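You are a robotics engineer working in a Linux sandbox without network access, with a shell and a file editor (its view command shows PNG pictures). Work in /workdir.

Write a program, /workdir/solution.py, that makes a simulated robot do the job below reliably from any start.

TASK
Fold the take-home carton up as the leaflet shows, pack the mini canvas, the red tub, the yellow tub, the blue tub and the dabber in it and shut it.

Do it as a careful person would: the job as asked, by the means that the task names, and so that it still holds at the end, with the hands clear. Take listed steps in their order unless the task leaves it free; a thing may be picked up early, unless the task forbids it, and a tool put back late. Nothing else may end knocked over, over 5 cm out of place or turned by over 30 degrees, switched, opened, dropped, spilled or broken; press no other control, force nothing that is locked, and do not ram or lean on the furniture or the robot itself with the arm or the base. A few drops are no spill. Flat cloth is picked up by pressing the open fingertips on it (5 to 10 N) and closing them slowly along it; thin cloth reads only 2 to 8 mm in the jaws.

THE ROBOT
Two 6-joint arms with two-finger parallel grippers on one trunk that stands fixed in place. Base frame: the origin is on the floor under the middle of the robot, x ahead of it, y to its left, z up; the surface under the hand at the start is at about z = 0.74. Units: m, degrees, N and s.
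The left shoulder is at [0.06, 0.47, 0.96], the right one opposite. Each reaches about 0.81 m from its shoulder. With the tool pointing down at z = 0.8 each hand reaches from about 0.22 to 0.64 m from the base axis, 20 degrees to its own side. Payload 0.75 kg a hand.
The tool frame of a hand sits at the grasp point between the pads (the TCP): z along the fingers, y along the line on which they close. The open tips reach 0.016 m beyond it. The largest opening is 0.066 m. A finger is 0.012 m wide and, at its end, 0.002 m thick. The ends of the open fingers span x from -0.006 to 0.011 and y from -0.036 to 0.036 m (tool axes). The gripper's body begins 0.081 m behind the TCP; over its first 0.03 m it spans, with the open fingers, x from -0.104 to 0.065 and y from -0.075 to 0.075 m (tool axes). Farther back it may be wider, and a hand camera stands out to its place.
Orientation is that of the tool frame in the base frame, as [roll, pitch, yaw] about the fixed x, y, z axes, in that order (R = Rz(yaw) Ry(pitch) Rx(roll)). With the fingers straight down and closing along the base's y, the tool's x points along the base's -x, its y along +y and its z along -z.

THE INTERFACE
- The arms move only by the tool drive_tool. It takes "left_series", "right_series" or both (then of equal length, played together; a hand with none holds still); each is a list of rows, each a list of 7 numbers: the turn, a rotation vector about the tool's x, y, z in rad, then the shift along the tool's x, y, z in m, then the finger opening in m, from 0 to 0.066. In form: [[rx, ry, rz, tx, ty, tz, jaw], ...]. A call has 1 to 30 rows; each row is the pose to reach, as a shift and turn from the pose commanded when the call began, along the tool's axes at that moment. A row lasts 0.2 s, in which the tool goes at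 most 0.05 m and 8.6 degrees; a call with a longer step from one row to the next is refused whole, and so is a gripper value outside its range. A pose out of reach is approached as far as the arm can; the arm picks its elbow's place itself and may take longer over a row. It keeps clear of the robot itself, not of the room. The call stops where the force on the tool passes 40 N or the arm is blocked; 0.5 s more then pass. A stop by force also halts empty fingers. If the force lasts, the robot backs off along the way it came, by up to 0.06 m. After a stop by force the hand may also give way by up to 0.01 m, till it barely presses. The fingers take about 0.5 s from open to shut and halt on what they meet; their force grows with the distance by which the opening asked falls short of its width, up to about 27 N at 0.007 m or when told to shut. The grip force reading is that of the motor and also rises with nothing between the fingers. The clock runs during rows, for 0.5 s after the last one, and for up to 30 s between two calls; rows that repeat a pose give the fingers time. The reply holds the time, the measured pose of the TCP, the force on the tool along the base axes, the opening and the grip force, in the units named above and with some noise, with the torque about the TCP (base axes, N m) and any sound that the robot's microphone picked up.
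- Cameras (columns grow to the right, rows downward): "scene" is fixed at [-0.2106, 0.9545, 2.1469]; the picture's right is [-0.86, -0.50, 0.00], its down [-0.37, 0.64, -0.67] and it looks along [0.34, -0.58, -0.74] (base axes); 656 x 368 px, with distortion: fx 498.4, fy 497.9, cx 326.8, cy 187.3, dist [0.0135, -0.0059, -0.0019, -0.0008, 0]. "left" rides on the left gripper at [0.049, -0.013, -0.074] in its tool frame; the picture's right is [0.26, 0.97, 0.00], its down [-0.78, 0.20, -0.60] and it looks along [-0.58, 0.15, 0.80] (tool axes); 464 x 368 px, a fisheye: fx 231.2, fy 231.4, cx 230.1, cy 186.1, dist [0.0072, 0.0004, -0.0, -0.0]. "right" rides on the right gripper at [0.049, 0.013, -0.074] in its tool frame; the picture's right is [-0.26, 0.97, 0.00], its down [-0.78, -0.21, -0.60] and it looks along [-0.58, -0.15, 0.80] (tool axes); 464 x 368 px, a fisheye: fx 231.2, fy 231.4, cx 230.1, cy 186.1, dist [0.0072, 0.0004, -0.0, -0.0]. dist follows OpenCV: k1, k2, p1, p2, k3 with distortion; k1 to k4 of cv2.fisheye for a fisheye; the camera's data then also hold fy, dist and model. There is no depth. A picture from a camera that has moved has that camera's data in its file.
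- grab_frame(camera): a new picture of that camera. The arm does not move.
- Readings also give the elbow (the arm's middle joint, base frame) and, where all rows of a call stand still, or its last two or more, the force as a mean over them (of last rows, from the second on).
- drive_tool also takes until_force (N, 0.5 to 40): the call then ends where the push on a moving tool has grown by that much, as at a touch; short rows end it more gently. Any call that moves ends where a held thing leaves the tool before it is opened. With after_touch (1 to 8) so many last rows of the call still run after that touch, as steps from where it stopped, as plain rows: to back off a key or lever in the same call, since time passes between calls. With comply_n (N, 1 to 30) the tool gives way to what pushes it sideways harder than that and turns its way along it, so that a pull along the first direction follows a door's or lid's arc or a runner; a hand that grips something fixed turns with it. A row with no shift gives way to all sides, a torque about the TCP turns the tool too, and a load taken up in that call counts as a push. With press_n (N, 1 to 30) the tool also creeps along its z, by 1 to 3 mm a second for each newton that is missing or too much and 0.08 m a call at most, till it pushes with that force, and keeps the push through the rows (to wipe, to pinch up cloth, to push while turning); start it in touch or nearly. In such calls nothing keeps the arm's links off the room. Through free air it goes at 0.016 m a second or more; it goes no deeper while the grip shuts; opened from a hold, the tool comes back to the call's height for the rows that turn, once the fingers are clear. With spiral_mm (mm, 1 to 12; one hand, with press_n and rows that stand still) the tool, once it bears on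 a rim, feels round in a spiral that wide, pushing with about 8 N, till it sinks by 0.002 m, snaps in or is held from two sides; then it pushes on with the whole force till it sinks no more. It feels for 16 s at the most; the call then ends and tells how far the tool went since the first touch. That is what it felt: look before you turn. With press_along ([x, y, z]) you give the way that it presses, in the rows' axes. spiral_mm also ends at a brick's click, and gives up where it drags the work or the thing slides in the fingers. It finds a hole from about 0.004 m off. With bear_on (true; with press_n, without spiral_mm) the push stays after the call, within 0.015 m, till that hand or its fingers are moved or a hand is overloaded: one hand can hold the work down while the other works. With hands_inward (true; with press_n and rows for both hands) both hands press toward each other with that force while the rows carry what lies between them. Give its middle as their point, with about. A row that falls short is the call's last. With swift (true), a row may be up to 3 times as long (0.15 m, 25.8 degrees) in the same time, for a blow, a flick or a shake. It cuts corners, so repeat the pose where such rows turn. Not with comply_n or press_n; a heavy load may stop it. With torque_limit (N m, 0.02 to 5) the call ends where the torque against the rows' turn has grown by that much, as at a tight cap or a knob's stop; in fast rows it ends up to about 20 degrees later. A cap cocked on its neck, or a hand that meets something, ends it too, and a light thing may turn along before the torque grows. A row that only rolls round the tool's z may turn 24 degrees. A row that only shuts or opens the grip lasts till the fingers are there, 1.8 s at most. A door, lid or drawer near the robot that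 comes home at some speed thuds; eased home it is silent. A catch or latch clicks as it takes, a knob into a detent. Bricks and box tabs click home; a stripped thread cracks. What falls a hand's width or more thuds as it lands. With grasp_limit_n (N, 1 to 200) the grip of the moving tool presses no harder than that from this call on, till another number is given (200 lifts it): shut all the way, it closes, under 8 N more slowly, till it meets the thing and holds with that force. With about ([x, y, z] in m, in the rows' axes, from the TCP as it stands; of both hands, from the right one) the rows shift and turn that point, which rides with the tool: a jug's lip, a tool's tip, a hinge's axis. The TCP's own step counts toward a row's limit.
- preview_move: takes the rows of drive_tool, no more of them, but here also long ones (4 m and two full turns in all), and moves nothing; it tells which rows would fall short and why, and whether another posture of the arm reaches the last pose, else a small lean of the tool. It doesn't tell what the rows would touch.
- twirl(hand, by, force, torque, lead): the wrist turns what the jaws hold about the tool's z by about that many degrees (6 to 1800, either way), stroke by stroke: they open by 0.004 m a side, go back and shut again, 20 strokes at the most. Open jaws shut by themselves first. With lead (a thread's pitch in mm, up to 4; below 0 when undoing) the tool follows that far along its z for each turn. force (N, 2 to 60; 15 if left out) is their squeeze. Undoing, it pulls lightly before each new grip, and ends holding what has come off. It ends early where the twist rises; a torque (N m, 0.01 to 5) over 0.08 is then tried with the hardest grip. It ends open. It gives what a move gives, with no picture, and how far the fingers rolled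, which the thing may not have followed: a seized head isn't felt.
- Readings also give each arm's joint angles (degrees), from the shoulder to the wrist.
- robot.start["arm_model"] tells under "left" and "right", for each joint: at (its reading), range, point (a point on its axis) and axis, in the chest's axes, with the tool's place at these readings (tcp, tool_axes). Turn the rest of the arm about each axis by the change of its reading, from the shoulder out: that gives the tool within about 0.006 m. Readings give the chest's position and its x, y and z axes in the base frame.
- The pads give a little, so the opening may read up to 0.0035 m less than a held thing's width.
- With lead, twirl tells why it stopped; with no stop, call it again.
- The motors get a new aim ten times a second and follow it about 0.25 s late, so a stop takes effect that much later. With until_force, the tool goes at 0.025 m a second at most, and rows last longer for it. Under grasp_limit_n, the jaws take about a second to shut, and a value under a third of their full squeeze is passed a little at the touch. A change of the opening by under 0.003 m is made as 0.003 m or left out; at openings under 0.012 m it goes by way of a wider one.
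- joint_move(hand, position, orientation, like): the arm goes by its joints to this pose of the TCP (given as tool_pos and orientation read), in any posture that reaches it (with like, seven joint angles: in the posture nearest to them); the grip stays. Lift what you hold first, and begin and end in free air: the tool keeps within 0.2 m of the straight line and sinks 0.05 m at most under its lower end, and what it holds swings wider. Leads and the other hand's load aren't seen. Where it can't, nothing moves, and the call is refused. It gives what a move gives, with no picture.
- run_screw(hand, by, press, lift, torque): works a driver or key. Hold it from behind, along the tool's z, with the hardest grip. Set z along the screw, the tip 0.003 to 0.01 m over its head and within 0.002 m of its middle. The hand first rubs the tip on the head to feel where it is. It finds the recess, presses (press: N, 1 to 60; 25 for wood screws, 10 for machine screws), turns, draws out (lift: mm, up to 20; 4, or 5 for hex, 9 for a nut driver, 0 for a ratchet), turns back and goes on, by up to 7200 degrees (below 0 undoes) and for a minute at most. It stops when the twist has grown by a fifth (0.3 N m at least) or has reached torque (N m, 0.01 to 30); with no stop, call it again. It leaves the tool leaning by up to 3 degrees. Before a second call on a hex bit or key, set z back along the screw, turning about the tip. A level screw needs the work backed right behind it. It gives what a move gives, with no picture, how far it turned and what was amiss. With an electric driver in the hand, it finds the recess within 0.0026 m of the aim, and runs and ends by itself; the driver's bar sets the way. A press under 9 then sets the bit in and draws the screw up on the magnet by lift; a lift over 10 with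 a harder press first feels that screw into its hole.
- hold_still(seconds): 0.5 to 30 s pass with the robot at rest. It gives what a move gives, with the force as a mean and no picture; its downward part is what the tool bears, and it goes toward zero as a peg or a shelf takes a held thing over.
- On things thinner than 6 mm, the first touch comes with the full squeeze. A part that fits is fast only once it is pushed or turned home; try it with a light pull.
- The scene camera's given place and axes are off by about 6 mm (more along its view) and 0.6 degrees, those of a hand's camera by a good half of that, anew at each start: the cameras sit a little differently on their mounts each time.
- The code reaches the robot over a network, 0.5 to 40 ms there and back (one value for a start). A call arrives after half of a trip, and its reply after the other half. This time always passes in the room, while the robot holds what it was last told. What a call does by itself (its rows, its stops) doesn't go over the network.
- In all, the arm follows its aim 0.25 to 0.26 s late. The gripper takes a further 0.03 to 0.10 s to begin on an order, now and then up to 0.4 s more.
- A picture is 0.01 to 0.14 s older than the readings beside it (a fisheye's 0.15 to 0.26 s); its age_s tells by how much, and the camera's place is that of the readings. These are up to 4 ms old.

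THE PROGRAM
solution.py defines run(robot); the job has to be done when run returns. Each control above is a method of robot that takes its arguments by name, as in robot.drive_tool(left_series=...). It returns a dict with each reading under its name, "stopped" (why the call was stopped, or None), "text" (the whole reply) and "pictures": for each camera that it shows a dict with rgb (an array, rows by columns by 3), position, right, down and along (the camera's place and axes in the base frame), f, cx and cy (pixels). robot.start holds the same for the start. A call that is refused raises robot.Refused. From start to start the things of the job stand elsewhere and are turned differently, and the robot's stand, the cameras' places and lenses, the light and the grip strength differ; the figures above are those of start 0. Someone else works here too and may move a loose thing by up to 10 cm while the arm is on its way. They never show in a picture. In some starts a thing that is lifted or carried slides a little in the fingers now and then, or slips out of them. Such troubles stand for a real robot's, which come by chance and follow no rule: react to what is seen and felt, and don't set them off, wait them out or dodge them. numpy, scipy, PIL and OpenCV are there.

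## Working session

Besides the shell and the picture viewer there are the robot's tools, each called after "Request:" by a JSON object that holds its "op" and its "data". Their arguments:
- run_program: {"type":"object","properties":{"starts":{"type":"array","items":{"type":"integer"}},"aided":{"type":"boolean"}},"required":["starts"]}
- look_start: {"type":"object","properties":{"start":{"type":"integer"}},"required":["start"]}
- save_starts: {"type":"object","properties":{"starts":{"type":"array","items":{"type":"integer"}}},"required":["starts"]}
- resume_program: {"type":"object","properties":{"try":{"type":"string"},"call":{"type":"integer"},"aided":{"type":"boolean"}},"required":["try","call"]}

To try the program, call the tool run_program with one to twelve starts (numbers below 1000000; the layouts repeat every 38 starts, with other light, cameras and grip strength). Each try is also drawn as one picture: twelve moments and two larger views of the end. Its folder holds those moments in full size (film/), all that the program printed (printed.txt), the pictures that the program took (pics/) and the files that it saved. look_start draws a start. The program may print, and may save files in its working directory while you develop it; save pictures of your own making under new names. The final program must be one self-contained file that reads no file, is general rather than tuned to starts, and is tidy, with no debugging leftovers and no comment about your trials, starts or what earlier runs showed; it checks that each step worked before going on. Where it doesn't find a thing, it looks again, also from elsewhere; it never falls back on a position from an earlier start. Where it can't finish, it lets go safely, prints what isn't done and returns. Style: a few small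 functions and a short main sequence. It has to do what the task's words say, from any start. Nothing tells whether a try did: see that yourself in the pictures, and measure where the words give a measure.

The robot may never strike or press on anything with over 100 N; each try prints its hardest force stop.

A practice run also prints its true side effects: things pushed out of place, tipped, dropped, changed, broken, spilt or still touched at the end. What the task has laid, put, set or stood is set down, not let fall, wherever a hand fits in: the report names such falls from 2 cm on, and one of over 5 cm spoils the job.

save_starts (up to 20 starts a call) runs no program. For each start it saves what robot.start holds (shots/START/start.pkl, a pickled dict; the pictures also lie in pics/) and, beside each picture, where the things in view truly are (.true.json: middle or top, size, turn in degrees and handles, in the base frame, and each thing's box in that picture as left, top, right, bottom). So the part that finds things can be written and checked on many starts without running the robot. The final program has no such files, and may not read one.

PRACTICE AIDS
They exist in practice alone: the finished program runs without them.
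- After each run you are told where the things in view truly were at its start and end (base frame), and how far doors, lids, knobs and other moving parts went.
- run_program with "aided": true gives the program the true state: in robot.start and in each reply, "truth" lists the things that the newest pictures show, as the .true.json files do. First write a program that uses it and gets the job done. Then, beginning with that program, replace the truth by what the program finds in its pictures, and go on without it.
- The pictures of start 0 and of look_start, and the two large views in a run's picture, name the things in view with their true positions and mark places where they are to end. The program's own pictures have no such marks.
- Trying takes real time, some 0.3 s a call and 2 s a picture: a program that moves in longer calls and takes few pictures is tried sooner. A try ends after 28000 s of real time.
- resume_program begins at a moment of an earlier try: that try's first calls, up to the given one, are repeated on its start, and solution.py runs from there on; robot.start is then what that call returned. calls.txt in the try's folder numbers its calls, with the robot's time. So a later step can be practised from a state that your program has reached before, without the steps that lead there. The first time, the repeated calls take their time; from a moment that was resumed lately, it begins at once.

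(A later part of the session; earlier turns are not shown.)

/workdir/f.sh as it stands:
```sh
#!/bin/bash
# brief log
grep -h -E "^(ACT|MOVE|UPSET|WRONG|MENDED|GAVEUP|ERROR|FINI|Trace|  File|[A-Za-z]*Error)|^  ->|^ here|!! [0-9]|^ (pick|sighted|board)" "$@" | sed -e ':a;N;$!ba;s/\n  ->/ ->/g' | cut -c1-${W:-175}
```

```bash
cd /workdir; cat src/01_geo.py src/03_model.py src/04_view.py; cat b.sh r.sh g.sh scratch/sh.sh scratch/sum.sh
```

```text
"""Folds the take-home carton, packs the art things in it and shuts it.

The hand cameras keep track of the carton's place, its crease angles and the arms' own errors. Each fold is made by one
hand while the other holds the carton down, and is looked at afterwards and repeated if need be. Folded card springs
back, so every flap is taken well past the angle at which it is to stay.

Poses are 4 x 4 matrices in metres; angles are in degrees; places on the carton are in millimetres.
"""
import collections
import itertools
import re
import time

import cv2
import numpy as np
from scipy.spatial import ConvexHull
from scipy.spatial.transform import Rotation

HANDS = ('left', 'right')
X, Y, Z = np.eye(3)
OUTWARD = {'left': Y, 'right': -Y}
STILL = np.zeros(3)
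TABLE_Z = 0.74


class Upset(Exception):
    """A move did not go as planned."""


class GaveUp(Exception):
    """The job can't be finished."""


# ---------------------------------------------------------------- Geometry

def sind(angle): return np.sin(np.radians(angle))
def cosd(angle): return np.cos(np.radians(angle))
def way(angle): return np.exp(1j * np.radians(angle))
def norm(v): return np.linalg.norm(v, axis=-1)
def unit(v): return np.asarray(v, float) / (np.linalg.norm(v) + 1e-12)
def rot(axis, angle): return cv2.Rodrigues(unit(axis) * np.radians(angle))[0]
def inv(T): return pose(T[:3, :3].T, -T[:3, :3].T @ T[:3, 3])
def apply(T, points): return np.asarray(points) @ T[:3, :3].T + T[:3, 3]
def yaw_of(T): return np.degrees(np.arctan2(T[1, 0], T[0, 0]))
def on_table(x, y, yaw): return pose(rot(Z, yaw), [x, y, TABLE_Z])
def shifted(T, shift): return pose(T[:3, :3], T[:3, 3] + shift)
def raised(T, mm): return shifted(T, Z * mm / 1000)
def turn_between(A, B): return Rotation.from_matrix(B[:3, :3] @ A[:3, :3].T).as_rotvec()
def turned(T, turn, shift): return pose(cv2.Rodrigues(turn)[0] @ T[:3, :3], T[:3, 3] + shift)
def between(A, B, t): return turned(A, turn_between(A, B) * t, (B - A)[:3, 3] * t)
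def steps(start, end, size): return np.linspace(start, end, int(abs(end - start) / size) + 2)
def other(hand): return HANDS[hand == 'left']


def pose(R, place):
    T = np.eye(4)
    T[:3, :3], T[:3, 3] = R, place
    return T


def about(point, axis, angle):
    turn = rot(axis, angle)
    return pose(turn, point - turn @ point)


def downward(closing):
    """The tool's axes with the fingers straight down, closing along a level direction."""
    return np.column_stack([np.cross(Z, closing), closing, -Z])


# ---------------------------------------------------------------- The carton's build
# Its frame lies under the middle of the base, with y toward the lid. L and R are its left and right as seen from the front
# wall; fear and bear are the front and back ears.

CARD = 0.0028
SPAN = dict(side=48.5, front=48.2, top=6.8, inner=44.6, back=48., lid=183.2, wing=40.6, flap=38.7)
SLOTS = [np.array([(k * 33, -92.1), (k * 69.5, -92.1), (k * 69.5, -87.3), (k * 33, -87.3)][::-k]) / 1000 for k in (-1, 1)]


def cut_blank():
    """For each panel its parent, a point on its crease, the crease's axis and its outline on the flat blank."""
    middle = dict(base=(None, 0, 1, [(91.5, -96.5), (91.5, 96.5)]),
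                  front=('base', -96.5, -1, [(93.6, -144.7), (93.6, -96.5)]),
                  top=('front', -144.7, -1, [(89.7, -151.5), (90, -144.7)]),
                  inner=('top', -151.5, -1, [(32.5, -196.1), (35, -199), (66, -199), (68.5, -196.1), (86.6, -196.1), (89.7, -151.5)]),
                  back=('base', 96.5, 1, [(92, 96.5), (92, 144.5)]),
                  lid=('back', 144.5, 1, [(86.7, 144.5), (86.7, 327.7)]),
                  flap=('lid', 327.7, 1, [(81.5, 327.7), (69.5, 366.4)]))
    right = dict(side=('base', (91.5, 0), (0, -1), [(91.5, -93.3), (140, -93.3), (140, 93.3), (91.5, 93.3)]),
                 fear=('side', (0, -93.3), (-1, 0), [(95.3, -152), (128, -152), (138.1, -133), (138.1, -93.3), (95.3, -93.3)]),
                 bear=('side', (0, 93.3), (1, 0), [(95.3, 93.3), (138.1, 93.3), (138.1, 128), (128, 147.1), (95.3, 147.1)]),
                 wing=('lid', (86.7, 0), (0, -1), [(86.7, 149.2), (97, 152.4), (107, 160.6), (117, 173.6), (127.3, 193), (127.3, 304.5), (86.7, 320.2)]))
    panels = {name: (parent, (0, y), (sense, 0), half + [(-u, v) for u, v in half[::-1]]) for name, (parent, y, sense, half) in middle.items()}
    for (end, k), (name, (parent, point, axis, outline)) in itertools.product((('L', -1), ('R', 1)), right.items()):
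        panels[name + end] = parent + end * (parent in right), (k * point[0], point[1]), (axis[0], k * axis[1]), [(k * u, v) for u, v in outline][::k]
    return {name: (parent, np.array([*point, 500 * CARD]) / 1000, np.array([*axis, 0.]), np.array(outline) / 1000)
            for name, (parent, point, axis, outline) in panels.items()}


PANELS = cut_blank()
NAMES = list(PANELS)
HINGES = NAMES[1:]


def lineage(name):
    return [] if name == 'base' else lineage(PANELS[name][0]) + [name]


def fold(angles, tipped=False):
    """Each panel's pose in the carton's frame at these crease angles. A tipped carton lies on its back wall, with the base in the air."""
    frames = {'base': about(*PANELS['back'][1:3], -angles['back']) if tipped else np.eye(4)}
    for name in HINGES:
        parent, point, axis, _ = PANELS[name]
        frames[name] = frames[parent] @ about(point, axis, angles.get(name, 0.))
    return frames


def hull(outline):
    """Outward normals and distances of the lines that bound an outline."""
    planes = ConvexHull(outline).equations
    return planes[:, :2], -planes[:, 2]


def beyond(bounds, points):
    """How far points lie outside a hull, seen from above; below 0 inside it."""
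    return (points[..., :2] @ bounds[0].T - bounds[1]).max(-1)


MOVED_BY = np.array([[hinge in lineage(name) for hinge in HINGES] for name in NAMES])
HULLS = [hull(PANELS[name][3]) for name in NAMES]


def border_points():
    """Points along the panels' borders: panel, place, outward normal, and the panel that is creased on there (or -1)."""
    found = []
    for i, name in enumerate(NAMES):
        for outline in [PANELS[name][3]] + SLOTS * (name == 'base'):
            for a, b in zip(outline, np.roll(outline, -1, 0)):
                out, count = unit([(b - a)[1], -(b - a)[0]]), round(norm(b - a) / 0.005)
                for p in a + np.outer(np.arange(count) + 0.5, b - a) / max(count, 1):
                    joined = [j for j, bounds in enumerate(HULLS) if j != i and beyond(bounds, p + 0.0005 * out) < 0]
                    if not joined or joined[0] > i:
                        found += [(i, (*p, z), (*out, 0), joined[0] if joined else -1) for z in (0, CARD)]
    return [np.array(column) for column in zip(*found)]


EDGE_PANEL, EDGE_POINT, EDGE_OUT, EDGE_CREASE = border_points()


def panel_hits(frames, eye, points):
    """For each panel, where the line of sight to each point meets it (1 is at the point), or inf."""
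    hits = np.full((len(NAMES), len(points)), np.inf)
    for i, bounds in enumerate(HULLS):
        start = apply(inv(frames[i]), eye)
        ray = apply(inv(frames[i]), points) - start
        for z in (0.0003, CARD - 0.0003):
            t = (z - start[2]) / np.where(abs(ray[:, 2]) < 1e-9, 1e-9, ray[:, 2])
            hits[i] = np.minimum(hits[i], np.where((beyond(bounds, start + ray * t[:, None]) < -0.0003) & (t > 0), t, np.inf))
    return hits


# ---------------------------------------------------------------- The hand cameras

class Camera:
    """A hand camera: its fisheye lens, and its mount on the tool as fitted to the fingers in its picture."""

    def __init__(self, picture, tool, gap):
        self.f = np.array([picture['f'], picture.get('fy', picture['f'])])
        self.centre = np.array([picture['cx'], picture['cy']])
        self.bend = [*np.asarray(picture.get('dist', []), float)[3::-1], 1]
        axes = Rotation.from_matrix(np.column_stack([picture['right'], picture['down'], picture['along']])).as_matrix()
        self.mount = self.fit_mount(picture['rgb'].max(2), inv(tool) @ pose(axes, picture['position']), gap)
        self.tint = np.zeros(3)

    def project(self, points, eye):
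        p = apply(inv(eye), points)
        off_axis = np.hypot(p[..., 0], p[..., 1]) + 1e-12
        angle = np.arctan2(off_axis, p[..., 2])
        return p[..., :2] * (angle * np.polyval(self.bend, angle * angle) / off_axis)[..., None] * self.f + self.centre

    @staticmethod
    def finger_edges(gap):
        """Points on the fingers' outlines, with the direction of each."""
        lines = [((-1.18, .03, 16), (-.346, .092, -1), np.linspace(2, 50, 20), 1), ((-1.18, .03, 16), (1, 0, 0), np.linspace(1.95, 7.8, 6), -1),
                 ((8.57, 2.2, 16), (.209, .406, -1), np.linspace(2, 35, 20), -1)]
        both = [((np.add(start, np.multiply(along, d)) / 1000 + Y * gap / 2) * [1, k, 1], np.multiply(along, [1, k, 1]) * k * sense)
                for k in (-1, 1) for start, along, spread, sense in lines for d in spread]
        return map(np.array, zip(*both))

    def fit_mount(self, grey, given, gap):
        points, along = self.finger_edges(gap)
        x, prior = np.zeros(6), np.diag(np.repeat([0.005, 0.0035], 3) ** -2)
        def seen(x, shift=0.): return self.project(points + shift, turned(given, x[:3], x[3:]))
        for reach in (25, 15, 8, 4, 3, 2):
            uv = seen(x)
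            normal = (seen(x, along * 1e-4) - uv)[:, ::-1] * [-1, 1]
            normal /= norm(normal)[:, None]
            d = np.arange(-reach - 1, reach + 1.01, 0.5)
            lines = (uv[:, None] + normal[:, None] * d[:, None]).astype(np.float32)
            smooth = cv2.GaussianBlur(np.minimum(grey, 255 if reach < 5 else 110).astype(np.float32), (0, 0), 0.7)
            profile, d = cv2.remap(smooth, lines[..., 0], lines[..., 1], cv2.INTER_LINEAR), d[1:-1]
            rise = np.clip(profile[:, 2:] - profile[:, :-2], 0, None)
            from_dark = rise * (profile[:, 1:-1] < 170)
            peak = (from_dark * np.exp(-0.5 * (d / reach) ** 2)).argmax(1)
            mass = (rise * (abs(np.arange(len(d)) - peak[:, None]) <= 3)) ** 2
            found = uv + normal * (mass @ d / (mass.sum(1) + 1e-9))[:, None]
            for _ in range(6):
                miss, *nudged = [((seen(x + 1e-5 * e) - found) * normal).sum(1) for e in np.eye(7, 6, -1)]
                J = (nudged - miss).T / 1e-5
                weight = (from_dark.max(1) > 5) / (max(0.5, reach / 4) ** 2 + miss ** 2)
                x = x - np.linalg.solve(J.T @ (J * weight[:, None]) + prior, J.T @ (weight * miss) + prior @ x)
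        return turned(given, x[:3], x[3:])


class View:
    """A hand camera's picture with the arm's readings; blind marks the fingers and whatever is too dark to judge."""

    def __init__(self, rgb, camera, arm):
        self.rgb, self.camera, self.hand, self.read, self.q = rgb, camera, arm.hand, arm.read, arm.q
        self.eye = arm.read @ camera.mount
        self.fingers = np.zeros(rgb.shape[:2], np.uint8)
        cv2.circle(self.fingers, tuple(map(int, camera.centre)), 550, 1, 640)
        for k in (-1, 1):
            finger = camera.project((FINGER + Y * arm.gap / 2) * [1, k, 1], camera.mount)
            cv2.fillConvexPoly(self.fingers, cv2.convexHull(finger.astype(np.int32)), 1)
        light = np.percentile(rgb[self.fingers == 0][:, 0], 85)
        dark = cv2.morphologyEx((rgb.max(2) < 0.33 * light).astype(np.uint8), cv2.MORPH_OPEN, np.ones((6, 6)))
        self.blind = cv2.dilate(dark | self.fingers, np.ones((7, 7))).astype(np.float32)
        self.log = np.log(rgb.astype(np.float32) + 8)
        self.shade, self.warmth = np.log(rgb[..., 0] + np.float32(0.25 * light)), self.log[..., 0] - self.log[..., 1]

    def edge_profiles(self, uv, normal, kind, outline, reach):
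        """Shifts along each edge's normal, how strongly the picture shows the edge at each, and which edges are hidden."""
        fine = 2 if reach < 8 else 1
        d, two = np.arange(-reach - 2, reach + 2.1, 1 / fine), 2 * fine

        def sample(image, aside, border=0):
            lines = (uv[:, None] + normal[:, None] * d[:, None] + aside * normal[:, None, ::-1] * [1, -1]).astype(np.float32)
            return cv2.remap(image, lines[..., 0], lines[..., 1], cv2.INTER_LINEAR, borderValue=border)

        def across(image, blur):
            image = cv2.GaussianBlur(image, (0, 0), blur + reach / 25)
            profile = sum(sample(image, aside) for aside in (-2, 0, 2)) / 3
            return profile, profile[:, fine:-3 * fine] - profile[:, 3 * fine:-fine]

        shade, drop = across(self.shade, 0.6)
        groove = np.minimum(shade[:, :-2 * two], shade[:, 2 * two:]) - shade[:, two:-two]
        strength = np.choose(kind[:, None], [drop, -drop, 1.5 * abs(drop), 3 * groove])
        strength = np.maximum(strength, outline[:, None] * np.maximum(0.4 * abs(drop), 2 * (across(self.warmth, 1.2)[1] - 0.012)))
        hidden = sample(self.blind, 0, 1)[:, two:-two] > 0
        return d[two:-two], np.where(hidden, 0, strength), hidden[:, hidden.shape[1] // 2]


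#!/bin/bash
# b.sh "OPT dict" [extra dev files]: development build
cd /workdir; O=${1:-"{}"}; shift; { cat src/[01]*.py; echo; echo "OPT = $O"; cat dev/lab2.py; for f in "$@"; do cat dev/$f; done; } > solution.py; python3 -m py_compile solution.py
#!/bin/bash
# r.sh try call "OPT" files...
T=$1; N=$2; shift 2; /workdir/b.sh "$@"
python3 - <<PY
import pickle,glob
S=pickle.load(open(sorted(glob.glob('/workdir/runs/$T*'))[0]+'/states.pkl','rb'))
open('/workdir/solution.py','a').write('\nRESUME=($N,%r)\n'%S[$N])
PY
#!/bin/bash
# very brief log
W=${W:-400} ./f.sh runs/$1/log.txt | sed 's/stopped in row [0-9]* //; s/the force on the tool passed its limit/F/; s/(the readings[^)]*)//; s/; the commanded pose is now the measured one//; s/np.float64//g; s/ hand)/)/; s/\[ */[/; s/  */ /g; s/0\.\([0-9][0-9][0-9]\)/.\1/g; s/start_flap/sf/; s/^ACT //; s/fold_ear/fe/; s/the carton does not look as expected/UNEXP/' | grep -v '^ *!! [0-9]* .*F at\|^ board' | sed 's/^ here \([^;]*\);.*/ here \1/' | cut -c1-${C:-130}
#!/bin/bash
awk -v a=$2 -v b=$3 '/^== mark/{on=($3>=a && $3<b)} on' /workdir/runs/$1*/log.txt | cut -c1-${4:-210}
#!/bin/bash
cd /workdir
for r in runs/$1_start*; do echo "== $r fin=$(grep -c FINISHED $r/log.txt) $(tail -3 $r/log.txt | grep -o 'mark [0-9]*') $(grep -c '^MOVE' $r/log.txt) moves; $(grep '^ACT' $r/log.txt | awk '{k=$2"-"$3; if($3=="tub"||$3=="canvas")k=$2"-"$4; c[k]++} END{for(k in c) if(c[k]>1) printf "%s×%d ",k,c[k]}')"; awk '/^ACT|^MOVE/{a=$0} /^UPSET|thud|^GAVEUP|^ERROR|^REFUSED/{print "   " a " :: " $0}' $r/log.txt | cut -c1-150; done
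```

```bash
cd /workdir; C=170 ./g.sh 075_start244 | head -80
```

```text
 here -79.8
MOVE slide [.404 -0.15 ] 5 -> 18 t=23 [ .397 -.148] 4 
sideR lift 5.1 -> 56 t=67 [0.4 -.151] 4 sideR=54(53) 
sideR lay 9.8 -> 77 t=99 [.399 -.154] 4 sideR=79(80) bearR=-13(-0) 
 here -2.0
MOVE haul [.364 -0.11 ] 25
MENDED bearR -11 -1 -0.2 -> 87 t=122 [.366 -.113] 25 bearR=-1(-0) 
sideL lift 4.4 -> 124 t=166 [.367 -0.11 ] 25 sideL=50(51) 
sideL lay 8.5
WRONG 141 {'bearL': 42} -> 141 t=190 [.363 -.114] 32 sideL=75(75) bearL=-13(-55) 
sideL lay 10.6
WRONG 144 {'bearL': 42}
WRONG 148 {'bearL': 42}
UPSET 154 (left): F at 40 N 
WRONG 161 {'bearL': 56} -> 161 t=218 [.362 -.115] 32 sideL=87(86) fearL=-7(-12) bearL=2(-54) 
fearR fe 4.0
WRONG 164 {'bearL': 56}
WRONG 179 {'bearL': 56} -> 179 t=246 [.365 -.113] 32 inner=4(0) bearL=2(-54) fearR=77(77) 
 here -26.0
MOVE haul [.424 -0.11 ] 26
WRONG 181 {'bearL': 56}
WRONG 189 {'bearL': 56} -> 189 t=266 [.424 -.111] 26 fearL=-12(-12) bearL=2(-54) 
fearL fe 6.8
WRONG 192 {'bearL': 57}
WRONG 196 {'bearL': 57}
WRONG 207 {'bearL': 57} -> 207 t=290 [.423 -.107] 26 sideL=77(78) fearL=74(74) bearL=2(-54) 
bearR fe 8.1 -> 226 t=316 [.421 -.108] 25 bearR=97(97) 
 here -2.1
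bearL fe -2.1
WRONG 229 {'bearL': 56}
WRONG 232 {'bearL': 56}
WRONG 243 {'bearL': 79}
MENDED fearL 74 59 58.7 -> 243 t=369 [.431 -.114] 27 fearL=59(59) bearL=-0(-80) 
 here -4.1
MOVE haul [.444 -0.15 ] 16
WRONG 245 {'bearL': 79}
WRONG 253 {'bearL': 80} -> 253 t=412 [.446 -.149] 16 bearL=1(-80) 
bearL fe 1.6
WRONG 256 {'bearL': 81}
WRONG 260 {'bearL': 82}
WRONG 271 {'bearL': 81} -> 271 t=437 [.447 -.153] 15 bearL=-3(-83) 
 here 0.5
bearL fe 0.5
WRONG 274 {'bearL': 81}
WRONG 277 {'bearL': 81}
UPSET 282 (left): F at 40 N 
WRONG 289 {'bearL': 71} -> 289 t=476 [.444 -0.16 ] 16 bearL=-13(-83) 
 here -2.7
bearL fe -2.7
WRONG 292 {'bearL': 70}
WRONG 296 {'bearL': 70}
WRONG 296 {'bearL': 70}
WRONG 308 {'bearL': 83} -> 308 t=530 [.447 -.164] 15 bearL=-1(-84) 
bearL fe 2.3
WRONG 311 {'bearL': 83}
WRONG 315 {'bearL': 83}
WRONG 326 {'bearL': 82} -> 326 t=554 [.448 -.169] 14 sideL=82(82) bearL=-2(-84) 
bearL fe 3.3
WRONG 329 {'bearL': 82}
WRONG 332 {'bearL': 82}
WRONG 343 {'bearL': 82} -> 343 t=577 [0.45 -.177] 13 bearL=-2(-84) 
 here -0.7
bearL fe -0.7
WRONG 346 {'bearL': 82}
WRONG 350 {'bearL': 81}
WRONG 361 {'bearL': 153} -> 361 t=618 [.452 -.184] 12 bearL=69(-84) 
bearL fe 4.9
WRONG 364 {'bearL': 153}
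WRONG 367 {'bearL': 153}
WRONG 378 {'bearL': 169} -> 378 t=642 [.459 -0.2 ] 9 bearL=85(-84) 
 here -14.2
MOVE haul [.384 -0.1 ] 20
WRONG 380 {'bearL': 169}
WRONG 388 {'bearL': 168} -> 388 t=656 [.382 -.103] 19 bearL=85(-84) 
front lift 11.4
WRONG 391 {'bearL': 168}
WRONG 396 {'bearL': 168}
WRONG 399 {'bearL': 168}
WRONG 410 {'bearL': 168}
WRONG 421 {'bearL': 168}
```

```bash
cd /workdir; scratch/sh.sh 075_start244 120 150 230; cat dev/lab2.py | head -120; cat scratch/looks.py; cat scratch/nw.py
```

```text
== mark 124 sideL
ACT sideL lay 8.5
 stances sideL r along -45 lean -8 tilt 0 side -1 score 11.8; sideL l along 60 lean 30 tilt -30 side 1 score 8.5;
 see 127 rl 0.95 0.91x92 0.95x225 
 see 131 r 0.94 0.94x88 
 #133 lay /14 | r [-107 -41  34] e[2 -1 0] F[-11 -2  6] gap 0.0/26 | hold 24 | sideL=84 | [0.364, -0.109, 0.741] 25.0 0
 #134 lay /14 | r [-83 -44 39] e[-8 -3 4] F[-26 -9 22] gap 0.0/26 | hold 24 | sideL=102 bearL=-15 | [0.371, -0.105, 0.741] 29.0 0
 #135 lay /14 | r [-59 -43 26] e[3 -3 0] F[-9 -3 10] gap 0.0/26 | hold 26 | sideL=132 bearL=-94 | [0.374, -0.103, 0.741] 32.0 0
 #137 off /14 | r [-117 -43  59] e[2 -2 2] F[7 2 -3] gap 0.0/26 | hold 24 | sideL=129 | [0.374, -0.103, 0.741] 32.0 0
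 see 141 lr 0.94 0.95x195 0.94x328 bearL+42
WRONG 141 {'bearL': 42}
  -> 141 t=190 [ 0.363 -0.114] 32 sideL=75(75) bearL=-13(-55)  
== mark 141 sideL
ACT sideL lay 10.6
 stances sideL r along -45 lean -30 tilt -10 side -1 score 10.6; sideL l along 40 lean 30 tilt 0 side -1 score 11.0;
 see 144 rl 0.87 0.81x110 0.87x255 bearL+42
WRONG 144 {'bearL': 42}
 see 148 r 0.85 0.85x112 bearL+42
WRONG 148 {'bearL': 42}
 #150 lay /14 | r [-90 -42 37] e[0 -2 -2] F[-9 0 5] gap 0.0/26 | hold 22 | sideL=109 bearL=-55 | [0.361, -0.116, 0.741] 32.0 0
 #151 lay /14 | r [-66 -42 26] e[-5 -2 -1] F[-15 -1 10] gap 0.0/26 | hold 23 | sideL=142 fearL=-13 | [0.362, -0.115, 0.741] 32.0 0
 #152 lay /14 | r [-65 -42 24] e[-3 -2 -3] F[-19 -4  9] gap 0.0/27 | hold 26 | sideL=145 fearL=-22 | [0.362, -0.115, 0.741] 32.0 0
   !! 154 stopped in row 4 (left hand): the force on the tool passed its limit at 40 N ; 
UPSET 154 stopped in row 4 (left hand): the force on the tool passed its limit at 40 N (the readings are from after the stop); the commanded pose is now the measured one
 see 161 lr 0.85 0.89x126 0.85x377 fearL+5 bearL+56
WRONG 161 {'bearL': 56}
  -> 161 t=218 [ 0.362 -0.115] 32 sideL=87(86) fearL=-7(-12) bearL=2(-54)  


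# ================================================================ development harness
import builtins, pickle, traceback
np.set_printoptions(suppress=True, linewidth=200)
SIM = globals().get('SIM'); OPT = globals().get('OPT', {})
if not SIM:
    _LOG = open('log.txt', 'w')
    def print(*a): builtins.print(*a, file=_LOG); _LOG.flush()
NICE = {'left side':'sideL','right side':'sideR','left front ear':'fearL','right front ear':'fearR','left back ear':'bearL','right back ear':'bearR','front wall':'front','wall top':'top','inner wall':'inner','back wall':'back','lid':'lid','lid flap':'flap','left lid wing':'wingL','right lid wing':'wingR'}
VIEW = dict(az=-100, el=15, width=.45)
def _bel(b): return {k: v for k, v in b.__dict__.items() if k not in ('debug', 'views')}
def _revive(cls, d): o = cls.__new__(cls); o.__dict__.update(d); return o
class Counted:
    def __init__(s, robot, n=0): s._r = robot; s.n = n; s.start = robot.start; s.Refused = robot.Refused; s.rig = None; s.states = {}; s.clock = 0
    def __getattr__(s, name):
        def call(**kw):
            s.n += 1; r = getattr(s._r, name)(**kw); s.clock = r.get('clock', s.clock)
            if s.rig: s.rig.note(r)
            if name == 'grab_frame' and s.rig: s.rig.seen.update(s.rig.fresh)
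            return r
        return call
class Lab(Rig):
    def __init__(s, robot):
        s.truth = {}; s.fresh = set(); s.seen = set(); s.said = {}; s.moan = None; s.step = 0; s.last_fit = ''; super().__init__(robot); s.note(robot.start); robot.rig = s
    def note(s, r):
        if r.get('truth'): s.fresh = set()
        for t in r.get('truth') or []:
            n = t['name'].replace('take-home ', '').replace('carton ', ''); n = NICE.get(n, n); s.truth[n] = t; s.fresh.add(n)
    def take(s, r):
        super().take(r)
        extra = [l for l in r['text'].split('\n') if l and not l.startswith(('left_', 'right_', 'clock', 'chest', 'stops so far', 'left joints', 'right joints'))]
        if extra or r['stopped']:
            m = ' '.join(extra or [r['stopped']]).replace(', approached as far as the arm can', '').replace('(the readings are from after the stop)', '').replace('the commanded pose is now the measured one', '')[:170]; key = ''.join(c for c in m if c.isalpha())
            if key != s.moan: print('   !!', s.robot.n, m)
            s.moan = key
        if SIM and SIM.hits: print('   !! hits', s.robot.n, SIM.hits); SIM.hits = {}
    def views(s, hands):
        s.seen = set(); return super().views(hands)
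    def keep(s, views, beliefs, tag):
        if SIM: return OPT.get('looks') and SIM.frames.extend(cv2.resize(v.rgb, OPT['view']['size']) for v in views)
        pics = [dict(cam=v.hand, jpg=cv2.imencode('.jpg', v.rgb, [cv2.IMWRITE_JPEG_QUALITY, 93])[1], read=v.read, q=v.q, gap=s.arm[v.hand].gap, camera=v.camera.__dict__) for v in views]
        pickle.dump(dict(n=s.robot.n, tag=tag, doing=s.doing, pics=pics, beliefs=[_bel(b) for b in beliefs], truth={n: s.truth[n] for n in s.seen}), open('log.pkl', 'ab'))
    def really(s, name, view):
        s.keep([view], [s.belief], name); t = s.truth.get(name) if name in s.seen else None
        return f"true {t['centre']} {t['yaw']}" if t else ''
    def errors(s, b):
        out = {n: b.angles()[n] - s.truth[n]['now'] for n in HINGES if n in s.seen}
        if 'carton' in s.seen:
            t = s.truth['carton']; C = b.frames()[0]; out.update(mm=1000 * norm(C[:2, 3] - t['centre'][:2]), yaw=yaw_of(C) - t['yaw'])
        return out
    def told(s, views, beliefs, best):
        s.keep(views, beliefs, 'look'); e = s.errors(best)
        print(f" see {s.robot.n} {''.join(v.hand[0] for v in views)} {best.share:.2f} {best.fits}", ' '.join(f'{n}{v:+.0f}' for n, v in e.items() if abs(v) > (3.5 if n != 'mm' else 7)))
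        if best.share > .5:
            wrong = {n: s.truth[n]['now'] for n in HINGES if abs(e.get(n, 0)) > 20}
            if wrong or e.get('mm', 0) > 25: print('WRONG', s.robot.n, {n: round(v) for n, v in e.items() if abs(v) > 20})
            if wrong and OPT.get('mend'): best.__dict__.update({k: v for k, v in best.guessing(wrong, 3).__dict__.items() if k in 'xP'})
    def report(s):
        a = s.belief.angles(); C = s.belief.carton(); was = s.__dict__.setdefault('reported', {}); out = []
        for n in HINGES:
            t = s.truth.get(n, {}).get('now', np.nan) if n in s.seen else np.nan
            if abs(a[n] - was.get(n, 0)) > 4 or abs(a[n] - t) > 6: out.append(f'{n}={a[n]:.0f}({t:.0f})'); was[n] = a[n]
        print(f'  -> {s.robot.n} t={s.robot.clock:.0f}', C[:2, 3].round(3), round(yaw_of(C)), *out, 'tipped' * s.belief.tipped, f"tilt {s.truth.get('carton', {}).get('tilt')}" * int(a['back'] > 5))
    def state(s, tag, *hands, view=None, both=0):
        if not OPT.get('log', 1): return
        C = s.belief.carton(); out = f' #{s.robot.n} {tag}'
        for h in hands:
            a = s.arm[h]
            if h != hands[0] and not both: out += f' | hold {norm(a.force):.0f}'; continue
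            out += f" | {h[0]} {(apply(inv(C) @ s.tool(h), TIP) * 1000).round(0)} e{(C[:3, :3].T @ (a.read - a.goal)[:3, 3] * 1000).round(0)} F{(C[:3, :3].T @ a.force).round(0)} gap {a.gap * 1000:.1f}/{a.grip:.0f}"
        new = {n: s.truth[n]['now'] for n in HINGES if n in s.fresh and abs(s.truth[n]['now'] - s.said.get(n, 0)) > 1.6}; s.said.update(new)
        t = s.truth.get('carton'); out += ' | ' + ' '.join(f'{n}={v:.0f}' for n, v in new.items()) + (f" | {t['centre']} {t['yaw']} {t['tilt']}" if t else '')
        print(out.replace('. ', ' ').replace('.]', ']').replace('  ', ' ').replace('[ ', '['))
        if SIM and OPT.get('touch'): print('      ', SIM.touch())
        if SIM and OPT.get('view'): SIM.view(**{**VIEW, **OPT['view']}, tag=tag)
def mark(g, step):
    late = not isinstance(step, str) and g.robot.clock > OPT.get('until', 1e9)
    if not isinstance(step, str): g.step = [any(x is step for x in st) for st in STAGES].index(True); step = step.name
    if OPT.get('upto') == step or late: raise KeyboardInterrupt
    print(f'== mark {g.robot.n} {step}')
    d = {k: v for k, v in g.__dict__.items() if k not in ('robot', 'arm', 'belief', 'camera', 'bars')}
    d['done'] = [(x.what, x.name) for x, v in g.bars.items() if v == x.keep]
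    d.update(arm={h: dict(a.__dict__, load=a.load and tuple(a.load)) for h, a in g.arm.items()}, camera={h: c.__dict__ for h, c in g.camera.items()}, belief=_bel(g.belief))
    if SIM: return pickle.dump((SIM.state(), pickle.dumps(d)), open(f"/workdir/scratch/marks/{OPT.get('id', 'a')}{g.robot.n}.pkl", 'wb'))
    g.robot.states[g.robot.n] = pickle.dumps(d); pickle.dump(g.robot.states, open('states.pkl', 'wb'))
def _grown(d):
    if len(d['x']) == 50: return d
    b = Belief(); at = [*range(20), *range(26, 35), *range(41, 50)]; b.x[at] = d['x']; b.P[np.ix_(at, at)] = d['P']; return dict(d, x=b.x, P=b.P)
def _rig(r):
    st = globals().get('RESUME')
    if not st: return Lab(r)
    d = pickle.loads(st[1]); g = _revive(Lab, d); g.arm = {h: _revive(Arm, dict({'adrift': False, **a}, load=a['load'] and Load(*a['load']))) for h, a in d['arm'].items()}
    g.camera = {h: _revive(Camera, c) for h, c in d['camera'].items()}; g.belief = _revive(Belief, {'tipped': False, **_grown(d['belief']), 'views': None}); g.robot = r; r.rig = g; r.n = st[0]; g.on_lid = None
    g.bars = {x: x.keep for st in STAGES for x in st if (x.what, x.name) in d.get('done', [])}
    return g
def run(robot):
    g = _rig(Counted(robot))
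    try:
        if 'main' in globals(): main(g)
        else:
            if not globals().get('RESUME'):
                if SIM and OPT.get('first'):
                    g.step = [any(x.name == OPT['first'] for x in st) for st in STAGES].index(True); setup(g)
                    g.bars = {x: -99 for x in itertools.takewhile(lambda x: x.name != OPT['first'], STAGES[g.step])}
                else: survey(g)
            for k, stage in list(enumerate(STAGES))[g.step:]:
                if k: g.locked = TRAY
                if k == 3 and OPT.get('nopack'): continue
                work_through(g, [x for x in stage if g.bars.get(x) != -99]); print('DONE', k, round(g.robot.clock))
            print('FINISHED')
    except KeyboardInterrupt: mark(g, 'end'); return g
    except (GaveUp, Upset) as why: print('GAVEUP', why)
    except Exception: print('ERROR', traceback.format_exc())
    mark(g, 'end'); stand_back(g)
    if not SIM: g.robot.grab_frame(camera='scene')
    return g
def setup(g):
    t = g.truth['carton']; g.belief = g.belief.placed(on_table(*t['centre'][:2], t['yaw']), .003, 1).guessing({n: g.truth[n]['now'] for n in HINGES}, 2); g.near_edge = SIM.P['edge']
    g.boards = [on_table(x, y, yaw + 90) for x, y, yaw in SIM.P['boards'] or []]
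exec(open('/workdir/scratch/nw.py').read())
run=sys.argv[1]; ns=[int(a) for a in sys.argv[2:]]; ims=[]
for e in rd(run):
    if e['n'] in ns:
        vs=[mkview(p) for p in e['pics']]
        best=max((revive(Belief,b).seeing(vs) for b in e['beliefs']),key=lambda b:b.score)
        for v in vs:
            B=best.fitted(v); ims.append(overlay(v,B,f"{e['n']} {v.hand} {B.share:.2f}"))
sheet(ims,3)
import sys,pickle,os,glob,types,time
os.environ['OMP_NUM_THREADS']=os.environ['OPENBLAS_NUM_THREADS']='1'
for f in sorted(glob.glob('/workdir/src/[01]*.py')): exec(compile(open(f).read(),f,'exec'))
cv2.setNumThreads(1); np.set_printoptions(suppress=True,linewidth=200)
def revive(cls,d): o=cls.__new__(cls); o.__dict__.update(d); return o
def mkview(p):
    rgb=p['rgb'] if 'rgb' in p else cv2.imdecode(p['jpg'],1)
    return View(rgb,revive(Camera,p['camera']),types.SimpleNamespace(hand=p['cam'],read=p['read'],q=p['q'],gap=p['gap']))
def rd(run):
    f=open(sorted(glob.glob(f'/workdir/runs/{run}*'))[0]+'/log.pkl','rb'); out=[]
    while True:
        try: out.append(pickle.load(f))
        except EOFError: return out
def overlay(v,B,tag='',sc=1.):
    im=v.rgb[:,:,::-1].copy(); im[v.blind>0,0]=110; im=cv2.resize(im,None,fx=sc,fy=sc,interpolation=cv2.INTER_CUBIC)
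    if B is not None and hasattr(B,'debug'):
        uv,n,kind,hidden,total,r=B.debug
        for p,k,h,t in zip(uv,kind,hidden,total):
            c=(120,60,60) if h else ((0,200,0) if k<2 else (200,200,0)) if t>.15 else (0,0,255) if k<2 else (0,140,255)
            cv2.circle(im,tuple(((p+.5)*sc).astype(int).tolist()),1,c,-1)
    im=cv2.rotate(im,cv2.ROTATE_180); cv2.putText(im,tag,(4,14),0,.5,(0,255,255),1); return im
def sheet(ims,cols):
    while len(ims)%cols: ims.append(ims[0]*0)
    cv2.imwrite('/workdir/scratch/a.png',np.vstack([np.hstack(ims[i:i+cols]) for i in range(0,len(ims),cols)]))
```

```bash
cd /workdir; cat src/02_kin.py; cat scratch/feas2.py; cat scratch/ed.py; ls runs/075_start244 runs/075_start244/pics | head -40
```

```text
# ---------------------------------------------------------------- The arms' build

SHOULDER = {'left': np.array([0.06, 0.47, 0.96]), 'right': np.array([0.06, -0.47, 0.96])}
UPPER, KINK, FORE, HAND = np.hypot(0.3, 0.06), np.degrees(np.arctan(0.2)), 0.3, 0.1997
TOOL = np.array([[0, 0, 1], [0, 1, 0], [-1, 0, 0.]])
SENSE = {'left': np.array([-1, 1, 1, -1, 1, -1]), 'right': np.ones(6)}
JOINT_RANGE = np.array([[-174, -103, 22, -174, -104, -174], [174, 69, 177, 174, 125, 174]])
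OPEN = 0.066
TIP = np.array([0.0037, 0, 0.016])
FINGER = np.array([(-1.2, 0, 16), (8.6, 0, 16), (8.6, 2.2, 16), (21, 18, -28), (28, 27, -50), (19, 28, -52), (16, 26, -76),
                   (19, 8, -89), (-27, 0, -60)]) / 1000
BULK = np.array([(0, y, -92, 23) for y in (-56, -28, 0, 28, 56)]
                + [(-76, 0, -120, 33), (-35, 0, -120, 33), (42, -10, -88, 24), (42, 10, -88, 24), (0, 0, -160, 36), (0, 0, -200, 40)]) / 1000


def chain(hand, q):
    """The tool's pose at these joint angles, and each joint's point and axis."""
    waist, shoulder = rot(Z, q[0]), SHOULDER[hand]
    elbow = shoulder + waist @ rot(Y, q[1] + KINK) @ Z * UPPER
    fore = waist @ rot(Y, q[1] + q[2] - 90)
    wrist, rolled = elbow + fore[:, 0] * FORE, fore @ rot(X, q[3])
    last = rolled @ rot(Y, q[4]) @ rot(X, q[5])
    return (pose(last @ TOOL, wrist + last[:, 0] * HAND), np.array([shoulder, shoulder, elbow, wrist, wrist, wrist]),
            np.array([Z, waist[:, 1], waist[:, 1], fore[:, 0], rolled[:, 1], last[:, 0]]))


def to_wrist(hand, T):
    return T[:3, 3] - HAND * T[:3, 2] - SHOULDER[hand]


def solve(hand, T):
    """The joint angles that bring the tool to a pose, or as near as the stretched arm gets."""
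    d = to_wrist(hand, T)
    waist = np.degrees(np.arctan2(d[1], d[0]))
    bend = np.degrees(np.arccos(np.clip((d @ d - UPPER ** 2 - FORE ** 2) / (2 * UPPER * FORE), -1, 0.987)))
    lean = np.degrees(np.arctan2(np.hypot(d[0], d[1]), d[2])) - np.angle(UPPER + FORE * way(bend), deg=True)
    M = (rot(Z, waist) @ rot(Y, lean + bend - 90)).T @ T[:3, :3] @ TOOL.T
    wrist = np.degrees([np.arctan2(M[1, 0], -M[2, 0]), np.arccos(np.clip(M[0, 0], -1, 1)), np.arctan2(M[0, 1], M[0, 2])])
    return np.array([waist, lean - KINK, bend + KINK, *wrist])


def jacobian(hand, q):
    """The tool's turn and shift for each joint's turn."""
    T, points, axes = chain(hand, q)
    return np.c_[axes, np.cross(axes, T[:3, 3] - points)].T


def fingertips(T, gap):
    return apply(T, [TIP - Y * gap / 2, TIP + Y * gap / 2])


def balls(hand, T):
    """Centres and radii of spheres that cover a gripper's body and its forearm."""
    elbow, wrist = chain(hand, solve(hand, T))[1][2:4]
    return np.vstack([apply(T, BULK[:, :3]), np.linspace(elbow, wrist, 6)[:-1]]), np.r_[BULK[:, 3], [0.04] * 5]


def comfort(hand, poses):
    """How many degrees the arm has left to its nearest limit on its way through these poses."""
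    q = np.unwrap([solve(hand, T) for T in poses], period=360, axis=0).T
    beyond = np.clip(norm([to_wrist(hand, T) for T in poses]) - 0.604, 0, None)
    return np.min([70 - q[1], (q[2] - 25) / 2 - 300 * beyond, (176 - q[2]) / 2, q[4] - 12, 126 - q[4], *(175 - abs(q[[3, 5]])) / 2])


"""python3 scratch/feas2.py 'state;plan expr' ...: planner scores over carton places (env XS, YS, YAW)"""
exec(open('/workdir/scratch/nw.py').read())
from multiprocessing import Pool
XS=eval(os.environ.get('XS','(.37,.39,.41,.43)')); YS=eval(os.environ.get('YS','(-.19,-.165,-.14,-.115,-.09)')); YAW=float(os.environ.get('YAW',0))
def rig_():
    d=pickle.loads(pickle.load(open('/workdir/runs/064_start165/states.pkl','rb'))[321]); g=revive(Rig,d)
    g.arm={h:revive(Arm,dict(a,load=None)) for h,a in d['arm'].items()}; g.boards=[]; g.near_edge=.27; g.tried=collections.Counter(); g.bars={}; g.on_lid=None
    return g
LAST=[]
_init=Team.__init__
def init(s,*a,**k): _init(s,*a,**k); LAST.append(s)
Team.__init__=init
def one(a):
    st,op=a.split(';'); st=eval(st); g=rig_(); out=[]
    for x in XS:
        row=[]
        for y in YS:
            g.belief=Belief().placed(on_table(x,y,YAW)).guessing({**TRAY,'bearL':95,'bearR':95,**st}); LAST.clear()
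            v=rating(g,eval(op,globals(),dict(g=g))); t=LAST[0] if LAST else None
            row.append(f'{max(-99,v):3.0f}'+('wh'[int(t.holder.score<t.worker.score)] if t else ' '))
            if os.environ.get('V') and t: print(x,y,*[f'{s.hand[0]} along {s.along:.0f} lean {s.lean} tilt {s.tilt} side {s.side} score {s.score:.1f};' for s in (t.worker,t.holder)])
        out.append(f'x{x:.2f} '+''.join(row))
    return a+'\n'+'\n'.join(out)
if __name__=='__main__':
    print('y',YS)
    with Pool(2) as p: R=[r.split('\n') for r in p.imap(one,sys.argv[1:])]
    W=6+4*len(YS)
    for k in range(0,len(R),6):
        for i,rows in enumerate(zip(*R[k:k+6])): print('|'.join((r.split(';')[1][:W] if i==0 else r).ljust(W) for r in rows))
def sub(f, a, b, n=1):
    f='/workdir/src/'+f if '/' not in f else f
    s=open(f).read(); assert s.count(a)>=1, (f,a); assert n==0 or s.count(a)==n, (f,a,s.count(a)); open(f,'w').write(s.replace(a,b))
runs/075_start244:
calls.txt
film
film.png
log.pkl
log.txt
pics
printed.txt
solution.py
states.pkl

runs/075_start244/pics:
000_left.json
000_left.png
000_right.json
000_right.png
000_scene.json
000_scene.png
002_left.json
002_left.png
003_right.json
003_right.png
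005_left.json
005_left.png
006_right.json
006_right.png
009_right.json
009_right.png
010_left.json
010_left.png
020_left.json
020_left.png
021_right.json
021_right.png
024_right.json
024_right.png
025_left.json
025_left.png
031_right.json
031_right.png
```

```bash
cd /workdir; python3 scratch/looks.py 075_start244 127 131 141 161 343 361 378
```

```text
(no output)
```

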